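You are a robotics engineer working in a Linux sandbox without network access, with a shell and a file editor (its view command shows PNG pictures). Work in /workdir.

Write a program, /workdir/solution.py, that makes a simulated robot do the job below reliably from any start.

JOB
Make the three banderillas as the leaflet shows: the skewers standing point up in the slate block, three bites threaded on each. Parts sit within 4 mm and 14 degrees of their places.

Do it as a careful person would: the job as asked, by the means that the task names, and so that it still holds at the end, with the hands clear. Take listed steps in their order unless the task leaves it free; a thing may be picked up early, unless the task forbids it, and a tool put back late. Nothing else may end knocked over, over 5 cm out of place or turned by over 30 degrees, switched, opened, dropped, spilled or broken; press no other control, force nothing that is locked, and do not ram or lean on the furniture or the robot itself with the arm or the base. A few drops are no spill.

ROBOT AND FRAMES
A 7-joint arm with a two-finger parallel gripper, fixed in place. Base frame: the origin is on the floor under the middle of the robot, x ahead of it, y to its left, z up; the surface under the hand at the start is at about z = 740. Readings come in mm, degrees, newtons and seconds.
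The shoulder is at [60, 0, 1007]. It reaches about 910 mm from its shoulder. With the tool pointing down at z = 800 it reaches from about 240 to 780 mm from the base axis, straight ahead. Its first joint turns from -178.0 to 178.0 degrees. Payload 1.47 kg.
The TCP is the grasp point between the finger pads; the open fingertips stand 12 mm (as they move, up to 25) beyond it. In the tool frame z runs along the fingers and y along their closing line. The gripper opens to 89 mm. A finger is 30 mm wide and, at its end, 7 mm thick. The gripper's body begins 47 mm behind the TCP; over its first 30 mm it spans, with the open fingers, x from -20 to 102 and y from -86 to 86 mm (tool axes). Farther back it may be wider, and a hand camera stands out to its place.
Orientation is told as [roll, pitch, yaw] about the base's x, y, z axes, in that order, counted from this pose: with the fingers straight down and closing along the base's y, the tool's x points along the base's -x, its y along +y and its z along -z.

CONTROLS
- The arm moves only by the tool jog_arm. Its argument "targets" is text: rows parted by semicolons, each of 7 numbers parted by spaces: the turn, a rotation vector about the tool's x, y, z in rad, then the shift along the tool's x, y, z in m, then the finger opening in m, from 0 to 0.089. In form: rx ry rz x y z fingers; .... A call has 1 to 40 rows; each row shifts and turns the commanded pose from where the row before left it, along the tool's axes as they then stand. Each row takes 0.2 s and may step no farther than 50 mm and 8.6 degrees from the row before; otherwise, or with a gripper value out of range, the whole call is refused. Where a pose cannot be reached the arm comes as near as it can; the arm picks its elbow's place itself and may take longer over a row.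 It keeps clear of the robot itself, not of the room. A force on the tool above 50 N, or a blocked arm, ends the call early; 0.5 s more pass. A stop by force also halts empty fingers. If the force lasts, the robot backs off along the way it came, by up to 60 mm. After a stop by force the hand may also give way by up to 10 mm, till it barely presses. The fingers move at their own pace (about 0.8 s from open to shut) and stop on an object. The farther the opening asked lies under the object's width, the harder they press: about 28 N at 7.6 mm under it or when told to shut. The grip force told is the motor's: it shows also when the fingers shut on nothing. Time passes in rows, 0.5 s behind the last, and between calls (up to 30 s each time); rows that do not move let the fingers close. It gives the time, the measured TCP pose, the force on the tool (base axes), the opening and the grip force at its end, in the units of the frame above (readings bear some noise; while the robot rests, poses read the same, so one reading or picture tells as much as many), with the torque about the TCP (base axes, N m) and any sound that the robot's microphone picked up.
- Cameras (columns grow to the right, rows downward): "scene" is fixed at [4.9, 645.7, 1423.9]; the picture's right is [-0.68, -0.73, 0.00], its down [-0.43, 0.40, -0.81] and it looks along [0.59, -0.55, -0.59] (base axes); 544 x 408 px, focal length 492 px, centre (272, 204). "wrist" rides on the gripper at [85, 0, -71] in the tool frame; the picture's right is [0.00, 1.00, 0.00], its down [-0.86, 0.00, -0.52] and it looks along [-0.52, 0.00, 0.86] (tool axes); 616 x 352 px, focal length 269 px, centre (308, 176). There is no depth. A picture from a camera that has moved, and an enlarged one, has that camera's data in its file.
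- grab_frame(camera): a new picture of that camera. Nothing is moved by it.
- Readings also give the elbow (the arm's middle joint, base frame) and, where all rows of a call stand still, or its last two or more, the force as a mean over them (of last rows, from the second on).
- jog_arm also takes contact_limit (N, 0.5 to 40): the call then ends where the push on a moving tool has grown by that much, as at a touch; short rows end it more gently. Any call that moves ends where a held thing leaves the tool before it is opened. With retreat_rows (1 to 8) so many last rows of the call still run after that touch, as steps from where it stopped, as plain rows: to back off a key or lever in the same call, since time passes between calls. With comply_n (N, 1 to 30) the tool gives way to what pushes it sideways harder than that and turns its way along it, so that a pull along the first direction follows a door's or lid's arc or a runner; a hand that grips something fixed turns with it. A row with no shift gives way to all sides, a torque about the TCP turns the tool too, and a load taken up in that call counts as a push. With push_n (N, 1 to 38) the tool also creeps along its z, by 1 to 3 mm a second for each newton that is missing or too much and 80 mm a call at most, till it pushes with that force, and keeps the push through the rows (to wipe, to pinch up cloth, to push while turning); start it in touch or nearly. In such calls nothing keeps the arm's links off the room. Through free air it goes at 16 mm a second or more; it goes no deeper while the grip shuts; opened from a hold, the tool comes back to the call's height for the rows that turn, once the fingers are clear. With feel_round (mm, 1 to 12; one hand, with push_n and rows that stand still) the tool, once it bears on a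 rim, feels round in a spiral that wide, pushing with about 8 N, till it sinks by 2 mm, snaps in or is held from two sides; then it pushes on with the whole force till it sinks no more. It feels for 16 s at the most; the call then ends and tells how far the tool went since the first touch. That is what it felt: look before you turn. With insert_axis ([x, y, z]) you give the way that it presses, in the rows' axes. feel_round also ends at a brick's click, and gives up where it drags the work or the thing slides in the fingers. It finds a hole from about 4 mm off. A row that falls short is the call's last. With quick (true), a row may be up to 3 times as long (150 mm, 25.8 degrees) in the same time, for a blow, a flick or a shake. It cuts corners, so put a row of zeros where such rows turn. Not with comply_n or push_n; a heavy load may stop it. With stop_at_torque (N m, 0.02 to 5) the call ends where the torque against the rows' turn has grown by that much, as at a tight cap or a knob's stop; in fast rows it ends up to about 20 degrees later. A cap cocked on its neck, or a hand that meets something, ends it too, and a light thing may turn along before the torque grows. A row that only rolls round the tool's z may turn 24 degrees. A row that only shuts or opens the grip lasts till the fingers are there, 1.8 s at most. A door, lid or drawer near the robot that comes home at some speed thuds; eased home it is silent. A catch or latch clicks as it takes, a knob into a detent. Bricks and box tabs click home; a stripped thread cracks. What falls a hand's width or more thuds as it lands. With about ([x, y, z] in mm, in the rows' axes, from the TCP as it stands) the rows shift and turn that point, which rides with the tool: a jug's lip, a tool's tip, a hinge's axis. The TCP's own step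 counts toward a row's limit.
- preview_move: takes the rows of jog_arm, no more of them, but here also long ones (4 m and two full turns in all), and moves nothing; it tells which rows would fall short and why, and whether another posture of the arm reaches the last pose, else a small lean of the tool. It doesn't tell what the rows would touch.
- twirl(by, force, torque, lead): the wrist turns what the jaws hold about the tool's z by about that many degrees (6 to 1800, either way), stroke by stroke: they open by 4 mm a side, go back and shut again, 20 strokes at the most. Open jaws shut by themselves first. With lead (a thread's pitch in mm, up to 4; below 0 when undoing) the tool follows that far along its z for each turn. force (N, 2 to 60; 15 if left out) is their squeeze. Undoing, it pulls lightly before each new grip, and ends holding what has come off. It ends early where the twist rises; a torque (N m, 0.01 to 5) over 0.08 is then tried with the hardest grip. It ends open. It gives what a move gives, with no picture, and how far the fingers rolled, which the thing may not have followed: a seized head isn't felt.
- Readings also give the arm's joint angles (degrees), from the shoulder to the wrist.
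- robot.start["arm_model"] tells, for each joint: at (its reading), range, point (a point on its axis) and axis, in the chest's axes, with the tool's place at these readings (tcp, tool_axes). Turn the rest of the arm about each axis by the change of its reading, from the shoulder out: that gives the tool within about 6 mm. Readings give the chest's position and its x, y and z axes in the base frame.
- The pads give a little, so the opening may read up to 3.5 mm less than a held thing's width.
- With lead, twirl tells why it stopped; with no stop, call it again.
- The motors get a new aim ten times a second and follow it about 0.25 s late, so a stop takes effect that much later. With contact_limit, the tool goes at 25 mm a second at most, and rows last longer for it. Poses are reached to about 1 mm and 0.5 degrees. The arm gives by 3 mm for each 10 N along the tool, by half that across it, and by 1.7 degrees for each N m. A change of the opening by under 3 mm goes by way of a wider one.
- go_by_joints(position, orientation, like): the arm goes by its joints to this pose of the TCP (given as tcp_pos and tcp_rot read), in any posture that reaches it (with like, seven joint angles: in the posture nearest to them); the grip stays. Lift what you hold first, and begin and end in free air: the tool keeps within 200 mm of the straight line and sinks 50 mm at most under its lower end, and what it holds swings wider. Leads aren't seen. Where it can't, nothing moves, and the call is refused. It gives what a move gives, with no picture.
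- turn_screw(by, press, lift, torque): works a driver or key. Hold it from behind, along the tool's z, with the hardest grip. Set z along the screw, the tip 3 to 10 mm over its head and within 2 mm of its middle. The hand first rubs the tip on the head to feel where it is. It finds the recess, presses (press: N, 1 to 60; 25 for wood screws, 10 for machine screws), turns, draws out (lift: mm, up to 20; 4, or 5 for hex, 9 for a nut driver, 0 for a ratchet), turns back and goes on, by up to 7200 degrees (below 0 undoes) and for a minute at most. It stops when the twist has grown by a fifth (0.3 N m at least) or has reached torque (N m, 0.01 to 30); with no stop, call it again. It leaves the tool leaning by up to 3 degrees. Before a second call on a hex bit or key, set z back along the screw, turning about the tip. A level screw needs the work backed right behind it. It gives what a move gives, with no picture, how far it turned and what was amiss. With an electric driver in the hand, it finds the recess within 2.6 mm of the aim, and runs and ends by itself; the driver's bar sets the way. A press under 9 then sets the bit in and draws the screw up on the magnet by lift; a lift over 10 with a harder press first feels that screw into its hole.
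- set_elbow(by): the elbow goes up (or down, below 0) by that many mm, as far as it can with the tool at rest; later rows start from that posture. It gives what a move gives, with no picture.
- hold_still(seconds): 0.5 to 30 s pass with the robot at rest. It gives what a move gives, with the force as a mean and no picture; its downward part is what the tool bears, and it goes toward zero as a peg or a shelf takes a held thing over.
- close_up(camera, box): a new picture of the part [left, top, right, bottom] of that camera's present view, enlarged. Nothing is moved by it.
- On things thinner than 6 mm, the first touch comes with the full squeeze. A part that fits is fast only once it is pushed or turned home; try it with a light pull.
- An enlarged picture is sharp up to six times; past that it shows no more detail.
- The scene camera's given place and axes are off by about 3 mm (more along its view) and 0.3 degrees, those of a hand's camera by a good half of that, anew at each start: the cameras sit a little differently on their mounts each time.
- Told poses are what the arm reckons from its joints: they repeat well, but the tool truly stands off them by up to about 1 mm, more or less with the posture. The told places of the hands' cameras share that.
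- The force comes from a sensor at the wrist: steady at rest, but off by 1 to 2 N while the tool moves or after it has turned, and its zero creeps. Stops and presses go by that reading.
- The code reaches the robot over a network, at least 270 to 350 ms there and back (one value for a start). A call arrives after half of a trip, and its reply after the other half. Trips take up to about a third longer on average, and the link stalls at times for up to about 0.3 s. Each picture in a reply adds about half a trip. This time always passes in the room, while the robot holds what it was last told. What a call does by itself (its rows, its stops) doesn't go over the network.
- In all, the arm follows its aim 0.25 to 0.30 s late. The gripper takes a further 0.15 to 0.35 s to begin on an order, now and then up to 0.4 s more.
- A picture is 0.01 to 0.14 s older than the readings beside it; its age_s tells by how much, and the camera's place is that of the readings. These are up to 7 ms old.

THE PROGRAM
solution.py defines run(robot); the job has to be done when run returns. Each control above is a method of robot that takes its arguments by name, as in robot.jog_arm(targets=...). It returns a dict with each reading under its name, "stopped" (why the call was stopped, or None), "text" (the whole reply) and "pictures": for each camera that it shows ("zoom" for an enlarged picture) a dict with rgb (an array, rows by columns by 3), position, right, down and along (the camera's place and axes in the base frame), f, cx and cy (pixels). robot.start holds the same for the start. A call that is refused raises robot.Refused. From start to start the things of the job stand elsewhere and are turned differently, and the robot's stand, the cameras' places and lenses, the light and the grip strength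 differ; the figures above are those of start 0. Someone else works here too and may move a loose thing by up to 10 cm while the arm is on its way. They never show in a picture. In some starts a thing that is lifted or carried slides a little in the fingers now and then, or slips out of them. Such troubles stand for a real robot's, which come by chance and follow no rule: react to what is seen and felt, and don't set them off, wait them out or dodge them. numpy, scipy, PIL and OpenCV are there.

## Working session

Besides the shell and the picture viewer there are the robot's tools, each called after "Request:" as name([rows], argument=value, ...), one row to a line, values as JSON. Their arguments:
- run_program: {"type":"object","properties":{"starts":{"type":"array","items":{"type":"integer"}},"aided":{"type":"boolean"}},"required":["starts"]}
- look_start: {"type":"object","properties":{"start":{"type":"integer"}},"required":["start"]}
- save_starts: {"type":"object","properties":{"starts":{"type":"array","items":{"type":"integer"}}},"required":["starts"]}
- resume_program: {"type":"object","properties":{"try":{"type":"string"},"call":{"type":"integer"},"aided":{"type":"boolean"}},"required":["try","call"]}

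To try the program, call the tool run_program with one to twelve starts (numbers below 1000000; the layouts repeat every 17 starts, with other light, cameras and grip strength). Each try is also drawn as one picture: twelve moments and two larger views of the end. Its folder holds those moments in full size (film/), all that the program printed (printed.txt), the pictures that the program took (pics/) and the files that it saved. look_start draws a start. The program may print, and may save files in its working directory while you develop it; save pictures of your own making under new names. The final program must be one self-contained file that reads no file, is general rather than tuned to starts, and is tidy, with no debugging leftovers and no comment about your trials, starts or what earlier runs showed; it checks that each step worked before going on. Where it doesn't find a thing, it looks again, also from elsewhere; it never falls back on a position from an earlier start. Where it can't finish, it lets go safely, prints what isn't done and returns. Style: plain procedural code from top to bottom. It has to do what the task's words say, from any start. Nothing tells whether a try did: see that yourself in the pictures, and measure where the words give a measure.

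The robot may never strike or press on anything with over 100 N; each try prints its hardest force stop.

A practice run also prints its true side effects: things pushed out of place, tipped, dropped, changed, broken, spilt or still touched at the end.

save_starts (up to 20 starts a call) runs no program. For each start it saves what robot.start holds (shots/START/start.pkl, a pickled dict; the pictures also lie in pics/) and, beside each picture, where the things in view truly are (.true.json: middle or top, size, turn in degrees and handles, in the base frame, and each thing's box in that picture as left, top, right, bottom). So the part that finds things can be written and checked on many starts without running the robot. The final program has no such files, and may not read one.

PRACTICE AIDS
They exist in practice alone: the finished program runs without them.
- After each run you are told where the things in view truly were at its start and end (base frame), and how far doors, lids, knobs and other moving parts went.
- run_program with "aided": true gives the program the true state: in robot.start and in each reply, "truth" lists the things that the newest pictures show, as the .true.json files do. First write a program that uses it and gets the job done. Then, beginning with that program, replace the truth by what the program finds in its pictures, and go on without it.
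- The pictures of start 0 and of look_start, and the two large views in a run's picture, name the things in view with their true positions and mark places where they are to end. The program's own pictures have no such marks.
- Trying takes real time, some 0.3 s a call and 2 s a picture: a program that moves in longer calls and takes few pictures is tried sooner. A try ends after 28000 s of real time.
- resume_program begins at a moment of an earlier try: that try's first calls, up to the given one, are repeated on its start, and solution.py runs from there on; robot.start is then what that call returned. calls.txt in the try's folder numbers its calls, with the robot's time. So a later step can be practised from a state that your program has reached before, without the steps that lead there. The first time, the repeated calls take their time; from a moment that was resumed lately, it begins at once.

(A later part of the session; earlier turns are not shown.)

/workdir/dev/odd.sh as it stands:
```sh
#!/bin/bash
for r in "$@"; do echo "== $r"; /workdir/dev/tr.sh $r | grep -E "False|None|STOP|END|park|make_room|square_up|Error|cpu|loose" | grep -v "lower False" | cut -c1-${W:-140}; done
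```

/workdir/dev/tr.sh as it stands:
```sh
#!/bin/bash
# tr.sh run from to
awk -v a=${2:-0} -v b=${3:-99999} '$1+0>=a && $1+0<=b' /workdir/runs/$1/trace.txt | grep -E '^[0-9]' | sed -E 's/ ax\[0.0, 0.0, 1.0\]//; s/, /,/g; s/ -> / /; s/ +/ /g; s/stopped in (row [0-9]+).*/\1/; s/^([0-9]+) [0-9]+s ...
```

```bash
cd /workdir; sed -i 's/grep -v "lower False"/grep -v "lower False\\|^[0-3]\\?[0-9] loose"/' dev/odd.sh; dev/odd.sh 023_start14 023_start12 023_start8 023_start13 | uniq | head -150
```

```text
== 023_start14
71 unwind None 
74 plan_pick {cost=9.76 p=[683.3,552.8,773.0] R=(y-110 t-50 r16) above=[45,66,0,61,58,3,-73] opening=43.32 direct=False} 
78 pick False w42.9
78 add_part[0,0] False 
79 travel False q[43,48,-3,62,4,45,-2] plan[42,47,0,62,0,45,0]
82 unwind None 
85 plan_pick {cost=11.26 p=[683.4,552.7,773.0] R=(y-110 t-50 r16) above=[45,66,0,61,58,3,-73] opening=43.32 direct=False} 
89 pick False w42.9
89 add_part[0,0] False 
90 travel False q[44,48,-4,62,4,45,-2] plan[42,47,0,62,0,45,0]
93 unwind None 
96 plan_pick {cost=12.76 p=[683.5,552.8,773.0] R=(y-110 t-50 r16) above=[45,66,0,60,58,3,-73] opening=43.32 direct=False} 
105 plan_parking {p=[358.3,426.0,775.5] R=(y-170 t-67 r27) above=[80,37,-1,112,-72,76,137]} 
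109 park None 
109 add_part[0,0] False 
117 loose + - zooms 5
341 release_at_seat False 
352 END built [4,4,4] cpu 34
== 023_start12
89 unwind None 
105 STOP [523.6,-7.9,818.7] F[0.3,0.3,0.9] row 17
141 loose +cho(360,-30) - zooms 1
213 unwind None 
265 STOP [566.4,382.8,834.5] F[0.2,-0.6,0.1] row 14
265 travel False q[20,47,10,74,28,69,20] plan[2,60,1,48,31,129,-146]
265 lower_onto_seat False 
269 seen_seated None 
271 seen_seated None 
272 add_part[3,2] False 
275 loose +gre(580,390L) - zooms 1
288 update_slate False slate[518.1,72.2,756.0] yaw95 ma0.97
288 lower_onto_seat False 
290 plan_parking {p=[660.0,0.0,772.8] R=(y135 t31 r0) above=[-8,60,1,50,18,95,35]} 
294 park None 
298 seen_seated None 
300 seen_seated None 
301 add_part[3,2] False 
305 unwind None 
357 END built [4,4,4] cpu 52
== 023_start8
70 plan_pick {cost=4.98 p=[791.4,-54.5,769.0] R=(y-58 t15 r0) above=[-1,60,0,55,-15,58,-115] opening=26.00 direct=False} 
79 plan_parking {p=[420.4,252.4,769.5] R=(y-145 t17 r0) above=[35,20,0,117,0,60,0]} 
83 park None 
83 add_part[0,2] False 
118 STOP [439.9,-40.0,905.1] F[-0.1,-0.2,1.5] row 5
136 pick False w36.1
136 add_part[1,2] False 
139 loose +che(690,140) -che(720,100) zooms 1
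139 add_part[1,2] False 
184 unwind None 
187 plan_pick {cost=1.60 p=[603.3,105.8,769.8] R=(y108 t-40 r0) above=[24,33,1,104,-48,60,128] opening=41.60 direct=True} cpu5
259 unwind None 
262 plan_pick {cost=1.59 p=[456.7,380.5,769.8] R=(y-132 t-40 r0) above=[40,23,1,141,-10,-24,4] opening=36.00 direct=True} cpu5
306 unwind None 
324 STOP [465.2,36.8,894.1] F[0.0,0.4,0.6] row 9
330 STOP [463.9,36.0,893.8] F[0.0,0.0,1.4] row 6
336 STOP [466.0,36.1,893.7] F[-0.2,0.1,0.9] row 8
345 STOP [464.5,37.7,893.3] F[-0.3,0.3,1.1] row 6
358 lower_onto_seat False 
360 plan_parking {p=[453.2,275.3,784.6] R=(y-145 t38 r0) above=[35,45,0,79,0,94,0]} 
364 park None 
368 seen_seated None 
370 add_part[3,1] False 
392 STOP [465.0,35.7,894.7] F[-0.2,0.1,1.1] row 7
398 STOP [465.3,34.9,895.3] F[-0.4,0.0,0.9] row 9
408 seen_seated None 
409 release_at_seat False 
413 seen_seated None 
415 add_part[3,1] False 
418 loose +bla(520,30L) - zooms 1
421 plan_pick {cost=1.94 p=[521.7,29.1,770.0] R=(y159 t25 r0) above=[0,28,-1,104,9,71,15] opening=33.60 direct=True} cpu5
442 STOP [465.3,35.3,894.4] F[0.1,0.0,0.7] row 9
448 STOP [465.9,35.4,894.5] F[0.0,0.1,0.9] row 9
454 STOP [466.5,35.7,894.4] F[-0.2,0.0,0.6] row 7
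460 STOP [465.7,36.9,893.6] F[0.1,0.3,1.1] row 8
466 STOP [464.1,35.6,894.1] F[-0.1,-0.1,1.0] row 8
472 STOP [465.5,34.4,893.8] F[-0.2,-0.1,1.1] row 9
473 lower_onto_seat False 
475 plan_parking {p=[611.5,97.2,771.2] R=(y-170 t30 r0) above=[10,56,0,58,0,96,0]} cpu4
479 park None 
483 seen_seated None 
485 add_part[3,1] False 
489 plan_pick {cost=1.89 p=[608.7,96.8,770.0] R=(y-168 t25 r0) above=[10,49,1,70,-1,87,-1] opening=33.60 direct=True} cpu4
526 lower_onto_seat False 
528 plan_parking {p=[611.5,97.2,770.5] R=(y-170 t23 r0) above=[10,47,0,72,0,84,0]} cpu6
532 park None 
536 seen_seated None 
538 add_part[3,1] False 
541 plan_pick {cost=2.30 p=[609.9,97.7,768.2] R=(y-170 t10 r0) above=[11,35,-1,94,1,61,0] opening=33.60 direct=True} cpu7
551 update_slate False slate[447.4,48.1,756.0] yaw85 ma0.84
551 lower_onto_seat False 
553 plan_parking {p=[611.5,97.2,768.2] R=(y-170 t8 r0) above=[10,34,0,96,0,58,0]} cpu11
557 park None 
561 seen_seated None 
563 add_part[3,1] False 
567 plan_pick {cost=2.58 p=[611.1,97.6,770.0] R=(y177 t25 r0) above=[9,49,-1,70,5,86,9] opening=37.85 direct=True} cpu9
590 END built [4,4,4] cpu 133
== 023_start13
39 STOP [680.3,-73.7,775.0] F[-0.1,-0.4,1.1] row 2
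41 pick False w17.5
41 add_part[0,0] False 
45 loose +ske(690,-50L) -ske(690,-60L) zooms 2
46 plan_pick {cost=7.89 p=[690.6,-56.1,769.0] R=(y141 t15 r0) above=[-8,55,0,60,8,79,28] opening=56.00 direct=False} 
55 plan_parking {p=[399.4,339.4,771.7] R=(y-45 t16 r0) above=[49,17,1,124,-23,43,-67]} 
59 park None 
59 add_part[0,0] False 
84 loose +gre(760,-90L) cho(730,-60L) ske(760,-20L) -gre(720,-110) cho(720,-70L) ske(760,-30L) zooms 4
150 pick False w12.5
150 add_part[1,2] False 
151 STOP [616.1,-134.2,825.7] F[0.5,0.0,0.3] row 1
151 travel False q[-19,31,-9,104,55,59,-125] plan[-13,-6,0,138,0,21,0]
154 unwind None 
158 loose +che(620,-130) - zooms 2
183 unwind None 
310 STOP [634.4,156.8,893.6] F[-0.1,0.2,1.0] row 7
322 STOP [634.1,157.5,894.4] F[-0.2,-0.4,0.9] row 8
328 STOP [635.6,156.9,895.0] F[0.1,0.1,1.0] row 8
334 STOP [633.5,158.7,894.2] F[0.2,0.1,0.9] row 7
340 STOP [632.5,156.9,894.5] F[-0.1,-0.5,1.1] row 8
346 STOP [633.5,156.5,893.8] F[-0.3,-0.1,0.8] row 7
347 lower_onto_seat False 
349 plan_parking {p=[420.4,252.4,774.9] R=(y-145 t33 r0) above=[35,32,0,98,0,82,0]} 
353 park None 
357 seen_seated None 
359 seen_seated None 
360 add_part[3,2] False 
378 STOP [642.4,111.6,893.4] F[0.0,-0.2,1.3] row 8
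384 STOP [642.2,111.9,894.3] F[0.0,-0.1,0.9] row 8
390 STOP [644.3,111.5,893.2] F[0.1,-0.4,1.0] row 9
396 STOP [642.2,112.9,894.6] F[0.0,0.1,1.0] row 8
402 STOP [640.9,110.8,894.3] F[0.1,-0.1,0.6] row 8
408 STOP [642.7,109.9,893.5] F[0.0,0.3,0.6] row 8
409 lower_onto_seat False 
411 plan_parking {p=[420.4,252.4,774.7] R=(y-145 t33 r0) above=[35,32,0,98,0,82,0]} 
415 park None 
419 seen_seated None 
421 seen_seated None 
422 add_part[3,2] False 
435 update_slate False slate[557.6,120.4,755.8] yaw9 ma0.96
435 lower_onto_seat False 
437 plan_parking {p=[420.4,252.4,768.5] R=(y-145 t12 r0) above=[35,16,0,123,0,52,0]} 
441 park None 
445 seen_seated None 
447 seen_seated None 
448 add_part[3,2] False 
470 STOP [641.4,111.8,893.9] F[-0.2,0.0,1.0] row 6
476 STOP [641.0,111.8,894.4] F[-0.1,-0.1,0.7] row 9
491 STOP [642.5,112.1,893.3] F[0.3,0.5,0.3] row 7
498 lower_onto_seat False 
```

```bash
cd /workdir && ls && wc -l src/* && cat src/a_head.py src/b_see.py
```

```text
dev
keep
mont.py
pics
runs
shots
solution.py
src
start0
t1.py
  204 src/a_head.py
  313 src/b_see.py
  231 src/c_arm.py
  189 src/d_plan.py
  404 src/e_task.py
 1341 total
"""Make three banderillas: stand the skewers in the slate block and thread three bites on each.

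Lengths are in mm and angles in degrees, in the base frame unless a comment says otherwise.
A thing is a dict of its kind, its middle p and its axes R, with z along its hole or shaft.
The middle of a skewer is that of its handle.
"""
import itertools

import cv2
import numpy as np
from scipy.spatial import cKDTree
from scipy.spatial.transform import Rotation

# The leaflet's steps: what goes to the block's three holes, layer by layer.
LAYERS = [
    ("skewer", "skewer", "skewer"),
    ("cheese", "chorizo", "cheese"),
    ("pepper", "onion", "pepper"),
    ("green olive", "black olive", "green olive"),
]
PARTS = [kind for layer in LAYERS for kind in layer]

TABLE = 740.0
HOLE_PITCH, HOLE_DEPTH, HOLE_WIDTH = 80.0, 20.0, 12.6
POINT = 106.0  # from the middle of a skewer's handle to its point
HOVER = 40.0  # how far over a grip the hand comes and goes

SIZE = {
    "skewer": (12, 12, 36),
    "cheese": (21.8, 21.8, 20),
    "chorizo": (27.7, 27.7, 18),
    "pepper": (27.6, 27.6, 21),
    "onion": (23, 23, 19),
    "green olive": (22, 22, 26),
    "black olive": (19.6, 19.6, 23),
    "slate": (250, 68, 32),
    "board": (190, 130, 10),
    "leaflet": (193, 420, 265),
}
SQUARE = ("skewer", "cheese", "slate", "board", "leaflet")
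BARREL_END = {"pepper": 0.70, "onion": 0.78, "green olive": 0.74, "black olive": 0.76}

# Radius and depth of the edges that show in each bite's hole.
HOLE_RIMS = {
    "cheese": [(2.3, 0)],
    "chorizo": [(2.2, 1.3)],
    "pepper": [(2.4, 1.5), (3.8, 0)],
    "onion": [(2.2, 1.4)],
    "green olive": [(2.9, 1.5), (4.3, 0)],
    "black olive": [(2.7, 1.5), (4.2, 0)],
}

# Ranges of hue and saturation in log colour ratios, with the light's cast taken out.
COLOUR = {
    "skewer": (60, 72, 0.28, 0.65),
    "cheese": (69, 86, 0.36, 0.80),
    "chorizo": (5, 32, 0.52, 0.85),
    "pepper": (3, 28, 0.85, 2.50),
    "onion": (62, 95, 0.11, 0.30),
    "green olive": (84, 102, 0.45, 1.80),
    "black olive": (-25, 20, 0.09, 0.30),
    "slate": (-180, 180, 0.0, 0.09),
    "board": (-180, 180, 0.0, 0.17),
    "leaflet": (-180, 180, 0.0, 0.17),
    "fingers": (-180, 180, 0.0, 0.12),
    "wood": (32, 52, 0.17, 0.70),
}
WOOD_TONE = np.array([0.30, -0.30])

EYE = np.eye(3)
UP = EYE[2]
DOWNWARD = np.diag([-1.0, 1.0, -1.0])  # the tool's axes at zero roll, pitch and yaw
SHOULDER = np.array([60.0, 0.0, 1007.0])
JOINT_RANGE = np.array([[-165, 165], [-105, 108], [-100, 100], [36, 165], [-150, 150], [-82, 165],
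                        [-165, 165]])

# Boxes round the hand on the tool's +y side: palm, body, side box, camera, its stalk, wrist.
HAND_BOXES = [((-27, 0, -85), (27, 54, -45)), ((-40, 0, -160), (40, 54, -85)),
              ((-56, 0, -135), (-25, 20, -82)), ((66, 0, -100), (108, 17, -54)),
              ((25, 0, -135), (80, 10, -72)), ((-46, 0, -290), (46, 46, -150))]

# The part of the table that is searched, as a grid of cells.
CELL = 2.0
GRID = np.dstack(np.meshgrid(np.arange(200, 1000, CELL), np.arange(-600, 800, CELL)))

S = {}  # the robot, its last readings and what is known about the table


# ---------------------------------------------------------------- geometry

def length(v):
    return np.linalg.norm(v, axis=-1)


def unit(v):
    return v / np.maximum(length(v), 1e-9)[..., None]


def turn(vector):
    """The rotation about a vector by its length in degrees."""
    return cv2.Rodrigues(np.radians(np.asarray(vector, float)))[0]


def turn_vector(R):
    return Rotation.from_matrix(R).as_rotvec(degrees=True)


def heading(v):
    return np.degrees(np.arctan2(v[1], v[0]))


def tool_axes(yaw, tilt, roll=0.0):
    """A tilt under zero puts the camera on top, with the fingers pointing against the yaw."""
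    return turn([0, 0, yaw]) @ turn([0, -tilt, 0]) @ turn([roll, 0, 0]) @ DOWNWARD


def thing(kind, p, R):
    return {"kind": kind, "p": np.asarray(p, float), "R": R}


def carried(held, p, R):
    """Where a thing given in the tool frame is with the tool at p, R."""
    return thing(held["kind"], p + R @ held["p"], R @ held["R"])


def in_tool(part, p, R):
    return thing(part["kind"], (part["p"] - p) @ R, R.T @ part["R"])


def corners(low, high):
    return np.array(list(itertools.product(*zip(low, high))), float)


def circle(radius, z, count=24):
    a = np.linspace(0, 2 * np.pi, count, endpoint=False)
    return np.column_stack([radius * np.cos(a), radius * np.sin(a), np.full(count, z)])


def rectangle(x, y, z, step):
    ends = np.array([[x, y, z], [-x, y, z], [-x, -y, z], [x, -y, z], [x, y, z]])
    return np.vstack([np.linspace(a, b, int(length(b - a) / step) + 1, endpoint=False)
                      for a, b in zip(ends, ends[1:])])


def convex_pieces(kind):
    """Points on the surface of each convex piece of a kind of thing, in its own frame."""
    x, y, z = np.array(SIZE[kind]) / 2
    levels = np.linspace(-1, 1, 9)
    if kind == "leaflet":
        rings = [rectangle(x * (1 - t) / 2, y, z * t, 20) for t in np.linspace(-1, 1, 14)]
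    elif kind in ("slate", "board"):
        rings = [rectangle(x, y, -z, 50), rectangle(x, y, z, 4)]
    elif kind in SQUARE:
        rings = [rectangle(x, y, z * t, 5) for t in levels]
    elif kind == "chorizo":
        rings = [circle(x, (z - 1.3) * t) for t in levels] + [circle(x - 1.3, h) for h in (-z, z)]
    else:
        taper = 1 - BARREL_END[kind] ** 2
        rings = [circle(x * np.sqrt(1 - taper * t * t), z * t) for t in levels]
    pieces = [np.vstack(rings)]
    if kind == "skewer":
        shaft = [circle(1.5, h, 8) for h in np.linspace(z, POINT - 9, 14)]
        pieces.append(np.vstack(shaft + [circle(0.4, POINT, 8)]))
    return pieces


PIECES = {kind: convex_pieces(kind) for kind in SIZE}


def pieces_of(item):
    return [item["p"] + piece @ item["R"].T for piece in item.get("pieces") or PIECES[item["kind"]]]


def points_of(items):
    return np.vstack([np.empty((0, 3))] + [piece for item in items for piece in pieces_of(item)])


def ground(points, margin=0.0):
    """The height of the table, a board or the block under these points."""
    height = np.full(np.shape(points)[:-1], TABLE)
    for slab in S["boards"] + [S["slate"]] if S["slate"] else S["boards"]:
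        half = np.array(SIZE[slab["kind"]]) / 2
        over = (abs((points - slab["p"]) @ slab["R"])[..., :2] < half[:2] + margin).all(-1)
        height = np.where(over, TABLE + 2 * half[2], height)
    return height


def fingertip(opening):
    """How far the fingertips stand beyond the TCP; they swing on 55 mm links."""
    return np.sqrt(55.0 ** 2 - (opening / 2 - 8.9) ** 2) - 30.0


def finger_boxes(inner, outer):
    """Boxes round the finger on the tool's +y side as it moves between two openings."""
    tip, near, far = fingertip(inner), inner / 2, outer / 2
    return [((-15, near, tip - 45), (15, far + 7, tip)),
            ((-9, near + 7, tip - 50), (9, far + 14, tip - 9)),
            ((-17, near + 2, tip - 64), (17, far + 20, tip - 42)),
            ((-16, 8, -75), (16, far + 43, tip - 56))]


def both_sides(boxes):
    return [corners(*box) * [1, side, 1] for box in boxes for side in (1, -1)]


# ---------------------------------------------------------------- pictures

def make_view(picture):
    """A picture as log colour ratios and log brightness, with its camera and the fingers' mask."""
    logs = np.log(cv2.GaussianBlur(np.asarray(picture["rgb"], np.float32), (0, 0), 0.8) + 8)
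    tone = np.dstack([logs[..., 0] - logs[..., 1], logs[..., 2] - logs[..., 1], logs.mean(-1)])
    wood = (tone[..., 0] > 0.18) & (tone[..., 0] < 0.6) & (tone[..., 2] > 3.7)
    usual = np.median(tone[wood][::7] if wood.any() else tone[0], axis=0)
    if S["cast"] is None:
        S["cast"] = usual[:2] - WOOD_TONE
    view = {
        "tone": tone - np.float32([*S["cast"], usual[2]]),
        "at": np.array(picture["position"]) + S["R"] @ S["camera shift"],
        "axes": unit(np.array([picture["right"], picture["down"], picture["along"]])).T,
        "f": picture["f"],
        "centre": np.array([picture["cx"], picture["cy"]]) - 0.5,
    }
    fingers = both_sides(finger_boxes(S["width"], S["width"]))
    view["free"] = 1 - silhouette(view, [{"p": S["p"], "R": S["R"], "pieces": fingers}], 1)
    return view


def unmasked(view):
    return dict(view, free=np.ones_like(view["free"]))


def project(view, points):
    """The pixels of points and their depths."""
    local = (points - view["at"]) @ view["axes"]
    depth = np.maximum(local[..., 2], 1.0)
    return view["centre"] + view["f"] * local[..., :2] / depth[..., None], depth


def sample(view, image, points):
    """The image's values where the points show; zero outside it."""
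    pixels = project(view, points)[0].astype(np.float32)
    values = cv2.remap(image, pixels.reshape(len(pixels), -1, 2), None, cv2.INTER_LINEAR)
    return values.reshape(points.shape[:-1] + image.shape[2:])


def silhouette(view, items, grow=0):
    mask = np.zeros(view["tone"].shape[:2], np.float32)
    for item in items:
        for piece in pieces_of(item):
            pixels, depth = project(view, piece)
            if (depth > 15).any():
                cv2.fillConvexPoly(mask, cv2.convexHull(np.int32(pixels[depth > 15].round())), 1)
    return cv2.dilate(mask, np.ones((2 * grow + 1, 2 * grow + 1), np.uint8))


def at_height(view, point, z):
    """The point of height z that shows at the same pixel."""
    return view["at"] + (point - view["at"]) * (z - view["at"][2]) / (point[2] - view["at"][2])


def grid_at(z):
    return np.dstack([GRID, np.full(GRID.shape[:2], z)])


def likeness(kind, tone):
    """From 0 to 1: how well tones match a kind's colour, which deepens in the shade."""
    hue_low, hue_high, pale, deep = COLOUR[kind]
    hue = np.degrees(np.arctan2(-tone[..., 1], tone[..., 0]))
    saturation = np.hypot(tone[..., 0], tone[..., 1])
    off = np.hypot(np.radians(hue - np.clip(hue, hue_low, hue_high)) * saturation,
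                   np.maximum(pale - saturation, 0)) / (0.03 + 0.06 * pale)
    return np.exp(-off ** 2 - (np.maximum(saturation / deep - 1, 0) / 0.35) ** 2)


# ---------------------------------------------------------------- fitting shapes to pictures

def outline(view, item):
    """Points along a thing's outline as the camera sees it, and the outward directions there."""
    count = 64 if item["kind"] in PARTS else 160
    points, normals = [], []
    for piece in pieces_of(item):
        rays = unit(piece - view["at"])
        ahead = unit(rays.max(0) + rays.min(0))
        right = unit(np.cross(view["axes"][:, 1], ahead))
        flat = rays @ np.array([right, np.cross(ahead, right)]).T / (rays @ ahead)[:, None]
        first = cv2.convexHull(np.float32(flat * 1000), returnPoints=False)[:, 0]
        second = np.roll(first, -1)
        way = np.r_[0, np.cumsum(length(rays[second] - rays[first]))]
        stops = (np.arange(count) + 0.5) / count * way[-1]
        side = np.searchsorted(way, stops) - 1
        share = ((stops - way[side]) / np.diff(way)[side])[:, None]
        points.append(piece[first[side]] * (1 - share) + piece[second[side]] * share)
        normals.append(unit(np.cross(rays[second[side]], rays[first[side]])))
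    return np.vstack(points), np.vstack(normals)


def find_edges(view, item, reach):
    """Seek a thing's edge within reach of its outline.

    Gives the outline's visible points and directions, the edge's offsets, their weights and the
    size of a pixel there.
    """
    points, normals = outline(view, item)
    pixel = project(view, points)[1] / view["f"]
    step = np.maximum(0.8 * pixel, reach / 10)
    offsets = np.arange(-13, 14) * step[:, None]
    lines = points[:, None] + offsets[..., None] * normals[:, None]
    tone = sample(view, view["tone"], lines)
    free = sample(view, view["free"], lines) > 0.99
    like = likeness(item["kind"], tone)
    contrast = length((tone[:, 4:-2] - tone[:, 2:-4]) * [2.5, 2, 1]) * free[:, 4:-2] * free[:, 2:-4]
    inside, outside = (like[:, :-6] + like[:, 1:-5]) / 2, (like[:, 5:-1] + like[:, 6:]) / 2
    offsets = offsets[:, 3:-3]
    score = np.sqrt(contrast) * (0.3 + inside) * (1.3 - outside)
    score *= np.exp(-0.5 * (offsets / np.maximum(reach, 2 * pixel)[:, None]) ** 2)
    peaks = (contrast[:, 1:-1] >= contrast[:, :-2]) & (contrast[:, 1:-1] >= contrast[:, 2:])
    rows, best = np.arange(len(points)), np.argmax(score[:, 1:-1] * peaks, axis=1) + 1
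    before, peak, after = (contrast[rows, best + k] for k in (-1, 0, 1))
    between = np.clip((after - before) / (2 * (2 * peak - before - after) + 1e-6), -0.5, 0.5)
    weight = np.clip((peak - 0.04) / 0.12, 0, 1) * (0.5 + 0.5 * inside[rows, best])
    found = points, normals, offsets[rows, best] + between * step, weight, pixel
    return [values[free[:, 11:16].all(1)] for values in found]


def fit(views, item, spread, frame=EYE, reaches=(5, 4, 3, 2, 1.2, 0.8)):
    """Move a thing till its outline lies on the pictures' edges.

    spread tells how far it may shift along and turn about the frame's axes. The result's "match",
    from 0 to 1, tells how much of its outline was found.
    """
    spread = np.array(spread, float)
    moved, fitted = np.zeros(6), dict(item)
    for reach in reaches:
        edges = zip(*(find_edges(view, fitted, reach) for view in views))
        points, normals, offsets, weight, pixel = (np.concatenate(values) for values in edges)
        if len(points) < 16:
            return dict(item, match=0.0)
        slope = np.hstack([normals @ frame, np.radians(np.cross(points - fitted["p"], normals)) @ frame])
        slope *= spread
        change = np.zeros(6)
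        for scale in (1.0, 0.5, 0.3, 0.3):
            misfit = (offsets - slope @ change) / np.maximum(scale * reach, 0.6 * pixel)
            weighted = slope.T * weight / (1 + misfit ** 2) ** 2 / (0.3 + pixel ** 2)
            change = np.linalg.solve(weighted @ slope + np.eye(6), weighted @ offsets - moved)
        moved += change
        fitted["p"] = item["p"] + frame @ (moved * spread)[:3]
        fitted["R"] = turn(frame @ (moved * spread)[3:]) @ item["R"]
    misfit = (offsets - slope @ change) / np.maximum(0.8 if item["kind"] in BARREL_END else 0.5, pixel)
    fitted["match"] = float(np.sum(weight * np.exp(-misfit ** 2)) / max(len(points), 45))
    return fitted


def presence(view, item, step=2.5, least=0.8):
    """How much more of a thing's colour shows a step inside its outline than a step outside.

    None if less than the least share of it is in view.
    """
    points, normals = outline(view, item)
    points, normals = points[:64], normals[:64]
    free = sample(view, view["free"], points) > 0.99
    if free.mean() < least:
        return None
    inside, outside = (likeness(item["kind"], sample(view, view["tone"], points + k * normals))
                       for k in (-step, step))
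    return float(np.mean((inside - outside)[free]))


def find_hole(view, part, reach):
    """The middle of a bite's hole on the end toward the camera, and how plain it is (0 to 1)."""
    side = np.sign((view["at"] - part["p"]) @ part["R"][:, 2])
    end = SIZE[part["kind"]][2] / 2
    span = np.arange(-reach, reach + 0.01, 0.2)
    shifts = np.array([(x, y, 0) for x in span for y in span])
    radial = circle(0.35, 0)
    plain = []
    for radius, depth in HOLE_RIMS[part["kind"]]:
        rim = shifts[:, None] + circle(radius, side * (end - depth))
        steps = []
        for way in (radial, np.cross(UP, radial)):
            one, other = (sample(view, view["tone"], part["p"] + (rim + k * way) @ part["R"].T)
                          for k in (-1, 1))
            steps.append(length(one - other) ** 2)
        across, along = steps
        plain.append(np.mean((across - along) / (across + along + 0.005), axis=1))
    plain = np.mean(plain, axis=0)
    best = np.argmax(plain)
    return part["p"] + part["R"] @ (shifts[best] + UP * side * end), float(plain[best])


def resting(kind, view, spot, base, yaw, lying):
    """A part that shows at this spot, standing or lying at the height base."""
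    R = turn([0, 0, yaw]) @ turn([0, 90 * lying, 0])
    return thing(kind, at_height(view, spot, base + SIZE[kind][0 if lying else 2] / 2), R)


def identify(view, kind, spot):
    """The pose in which a part of this kind best explains what shows at a spot."""
    guesses = []
    for base in {float(ground(spot, margin)) for margin in (-12, 12)}:
        if kind == "skewer":
            shafts = at_height(view, spot, base + 6) + np.stack(
                [circle(r, 0, 360) for r in range(6, 100, 3)], axis=1)
            yaw = np.argmax(likeness(kind, sample(view, view["tone"], shafts)).mean(1))
            guesses += [resting(kind, view, spot + turn([0, 0, yaw])[:, 0] * along, base, yaw, True)
                        for along in (-8, 0, 8)]
        else:
            standing = (0, 30, 60) if kind in SQUARE else (0,)
            guesses += [resting(kind, view, spot, base, yaw, False) for yaw in standing]
            guesses += [resting(kind, view, spot, base, yaw, True) for yaw in range(0, 180, 30)]
    fits = [fit([view], guess, (8, 8, 0, 0, 0, 30)) for guess in guesses]
    for part in fits:
        upright = abs(part["R"][2, 2]) > 0.7
        foot = part["p"][2] - SIZE[kind][2 if upright else 0] / 2
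        borne = abs(foot - ground(part["p"], SIZE[kind][0] / 4)) < 1
        part["merit"] = (part["match"] + (presence(view, part) or 0)) / 2 - 0.5 * (not borne)
        if kind != "skewer" and abs(unit(view["at"] - part["p"]) @ part["R"][:, 2]) > 0.45:
            part["merit"] += 0.8 * (find_hole(view, part, 1.6)[1] - 0.4)
    return max(fits, key=lambda part: part["merit"])


def camera_error(view):
    """How far the camera sits from its told place (tool frame), from where the fingertips show."""
    half, tip = S["width"] / 2, fingertip(S["width"])
    finger = np.vstack([circle(radius, half + y)[:, [0, 2, 1]] + [x, 0, z]
                        for y, radius in ((0, 2), (2, 3), (7, 3))
                        for x in (-12, 12) for z in (tip - 3, tip - 42)])
    fingers = dict(thing("fingers", S["p"], S["R"]), pieces=[finger, finger * [1, -1, 1]])
    seen = fit([unmasked(view)], fingers, (4, 4, 4, 0, 0, 0), reaches=(4, 3, 2, 1.2, 0.8, 0.6))
    return (S["p"] - seen["p"]) @ S["R"] if seen["match"] > 0.4 else None


def table_map(views, z, measure):
    """The mean over the views of a measure of tone on each cell at height z; zero if unseen."""
    cells = grid_at(z)
    seen = [sample(view, view["free"] * (1 - silhouette(view, S["leaflet"])), cells) for view in views]
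    total = sum(free * sample(view, np.float32(measure(view["tone"])), cells)
                for view, free in zip(views, seen))
    return total / np.maximum(sum(seen), 1)


def best_rectangle(evidence, size, yaws, open_back=False):
    """Score, middle and yaw of the rectangle with most evidence inside it and least round it."""
    coarse = cv2.blur(evidence, (3, 3))[::2, ::2]
    half, rim = np.array(size[:2]) / 2, 14
    span = np.arange(-52, 53) * 2 * CELL
    cells = np.dstack(np.meshgrid(span, span))
    found = []
    for yaw in yaws:
        local = cells @ turn([0, 0, yaw])[:2, :2]
        beyond = (abs(local) - half).max(-1)
        inside, around = beyond < 0, (beyond > 0) & (beyond < rim)
        if open_back:
            around &= local[..., 0] < 0
        kernel = np.float32(0.6 * inside / inside.sum() - 0.4 * around / around.sum())
        scores = cv2.filter2D(coarse, -1, kernel, borderType=cv2.BORDER_CONSTANT)
        _, score, _, (column, row) = cv2.minMaxLoc(scores)
        found.append((score, GRID[2 * row, 2 * column], yaw))
    return max(found, key=lambda entry: entry[0])


def find_slabs(views, kind, most):
    """The slate block or the boards in these views."""
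    def measure(tone):
        bright = tone[..., 2] > 0.42
        return 2 * likeness(kind, tone) * (bright if kind == "board" else ~bright) - 1

    size, slabs = SIZE[kind], []
    evidence = table_map(views, TABLE + size[2], measure)
    for _ in range(most + 2):
        score, middle, yaw = best_rectangle(evidence, size, range(0, 180, 4))
        if score < 0.3 or len(slabs) == most:
            break
        slab = thing(kind, [*middle, TABLE + size[2] / 2], turn([0, 0, yaw]))
        slab = fit(views, slab, (15, 15, 0, 0, 0, 10), reaches=(14, 10, 6, 4, 2, 1.5))
        local = (grid_at(0) - slab["p"]) @ slab["R"]
        evidence[(abs(local[..., :2]) < np.array(size[:2]) / 2).all(-1)] = -1
        if slab["match"] > 0.35:
            slabs.append(slab)
    return slabs


def find_leaflet(views):
    """The leaflet's stand, from the long edge on which it meets the table."""
    evidence = table_map(views, TABLE, lambda tone: 2 * likeness("leaflet", tone) - 1)
    depth, width, height = SIZE["leaflet"]
    score, middle, yaw = best_rectangle(evidence, (24, width), range(-30, 31), open_back=True)
    if score < 0.5:
        return []
    R = turn([0, 0, yaw])
    stand = thing("leaflet", [*middle, TABLE + height / 2] + R[:, 0] * (depth / 2 - 12), R)
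    return [fit(views, stand, (6, 10, 0, 0, 0, 1), reaches=(12, 8, 5, 3))]


def likely_spots(view, kinds, known):
    """Spots with the colour and size of a part that no known thing explains, best first.

    Each comes with the kinds that it might be.
    """
    cells = grid_at(TABLE + 12)
    unexplained = view["free"] * (1 - silhouette(view, known, 2))
    blobs = []
    for kind in kinds:
        like = likeness(kind, view["tone"]) * unexplained
        if kind == "black olive":
            like *= view["tone"][..., 2] < -0.1
        like = sample(view, np.float32(like), cells)
        blur = SIZE[kind][0] / CELL / 4
        blobs.append(cv2.GaussianBlur(like, (0, 0), blur) - cv2.GaussianBlur(like, (0, 0), 4 * blur))
    seen = cv2.erode(sample(view, view["free"], cells), np.ones((11, 11), np.uint8))
    best = np.max(blobs, axis=0)
    peaks = (best == cv2.dilate(best, np.ones((15, 15), np.uint8))) & (best * seen > 0.22)
    spots = []
    for cell in sorted(zip(*np.nonzero(peaks)), key=lambda cell: -best[cell]):
        ranked = sorted(((blob[cell], kind) for kind, blob in zip(kinds, blobs)), reverse=True)
        spots.append((cells[cell], [kind for strength, kind in ranked if strength > 0.1]))
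    return spots
```

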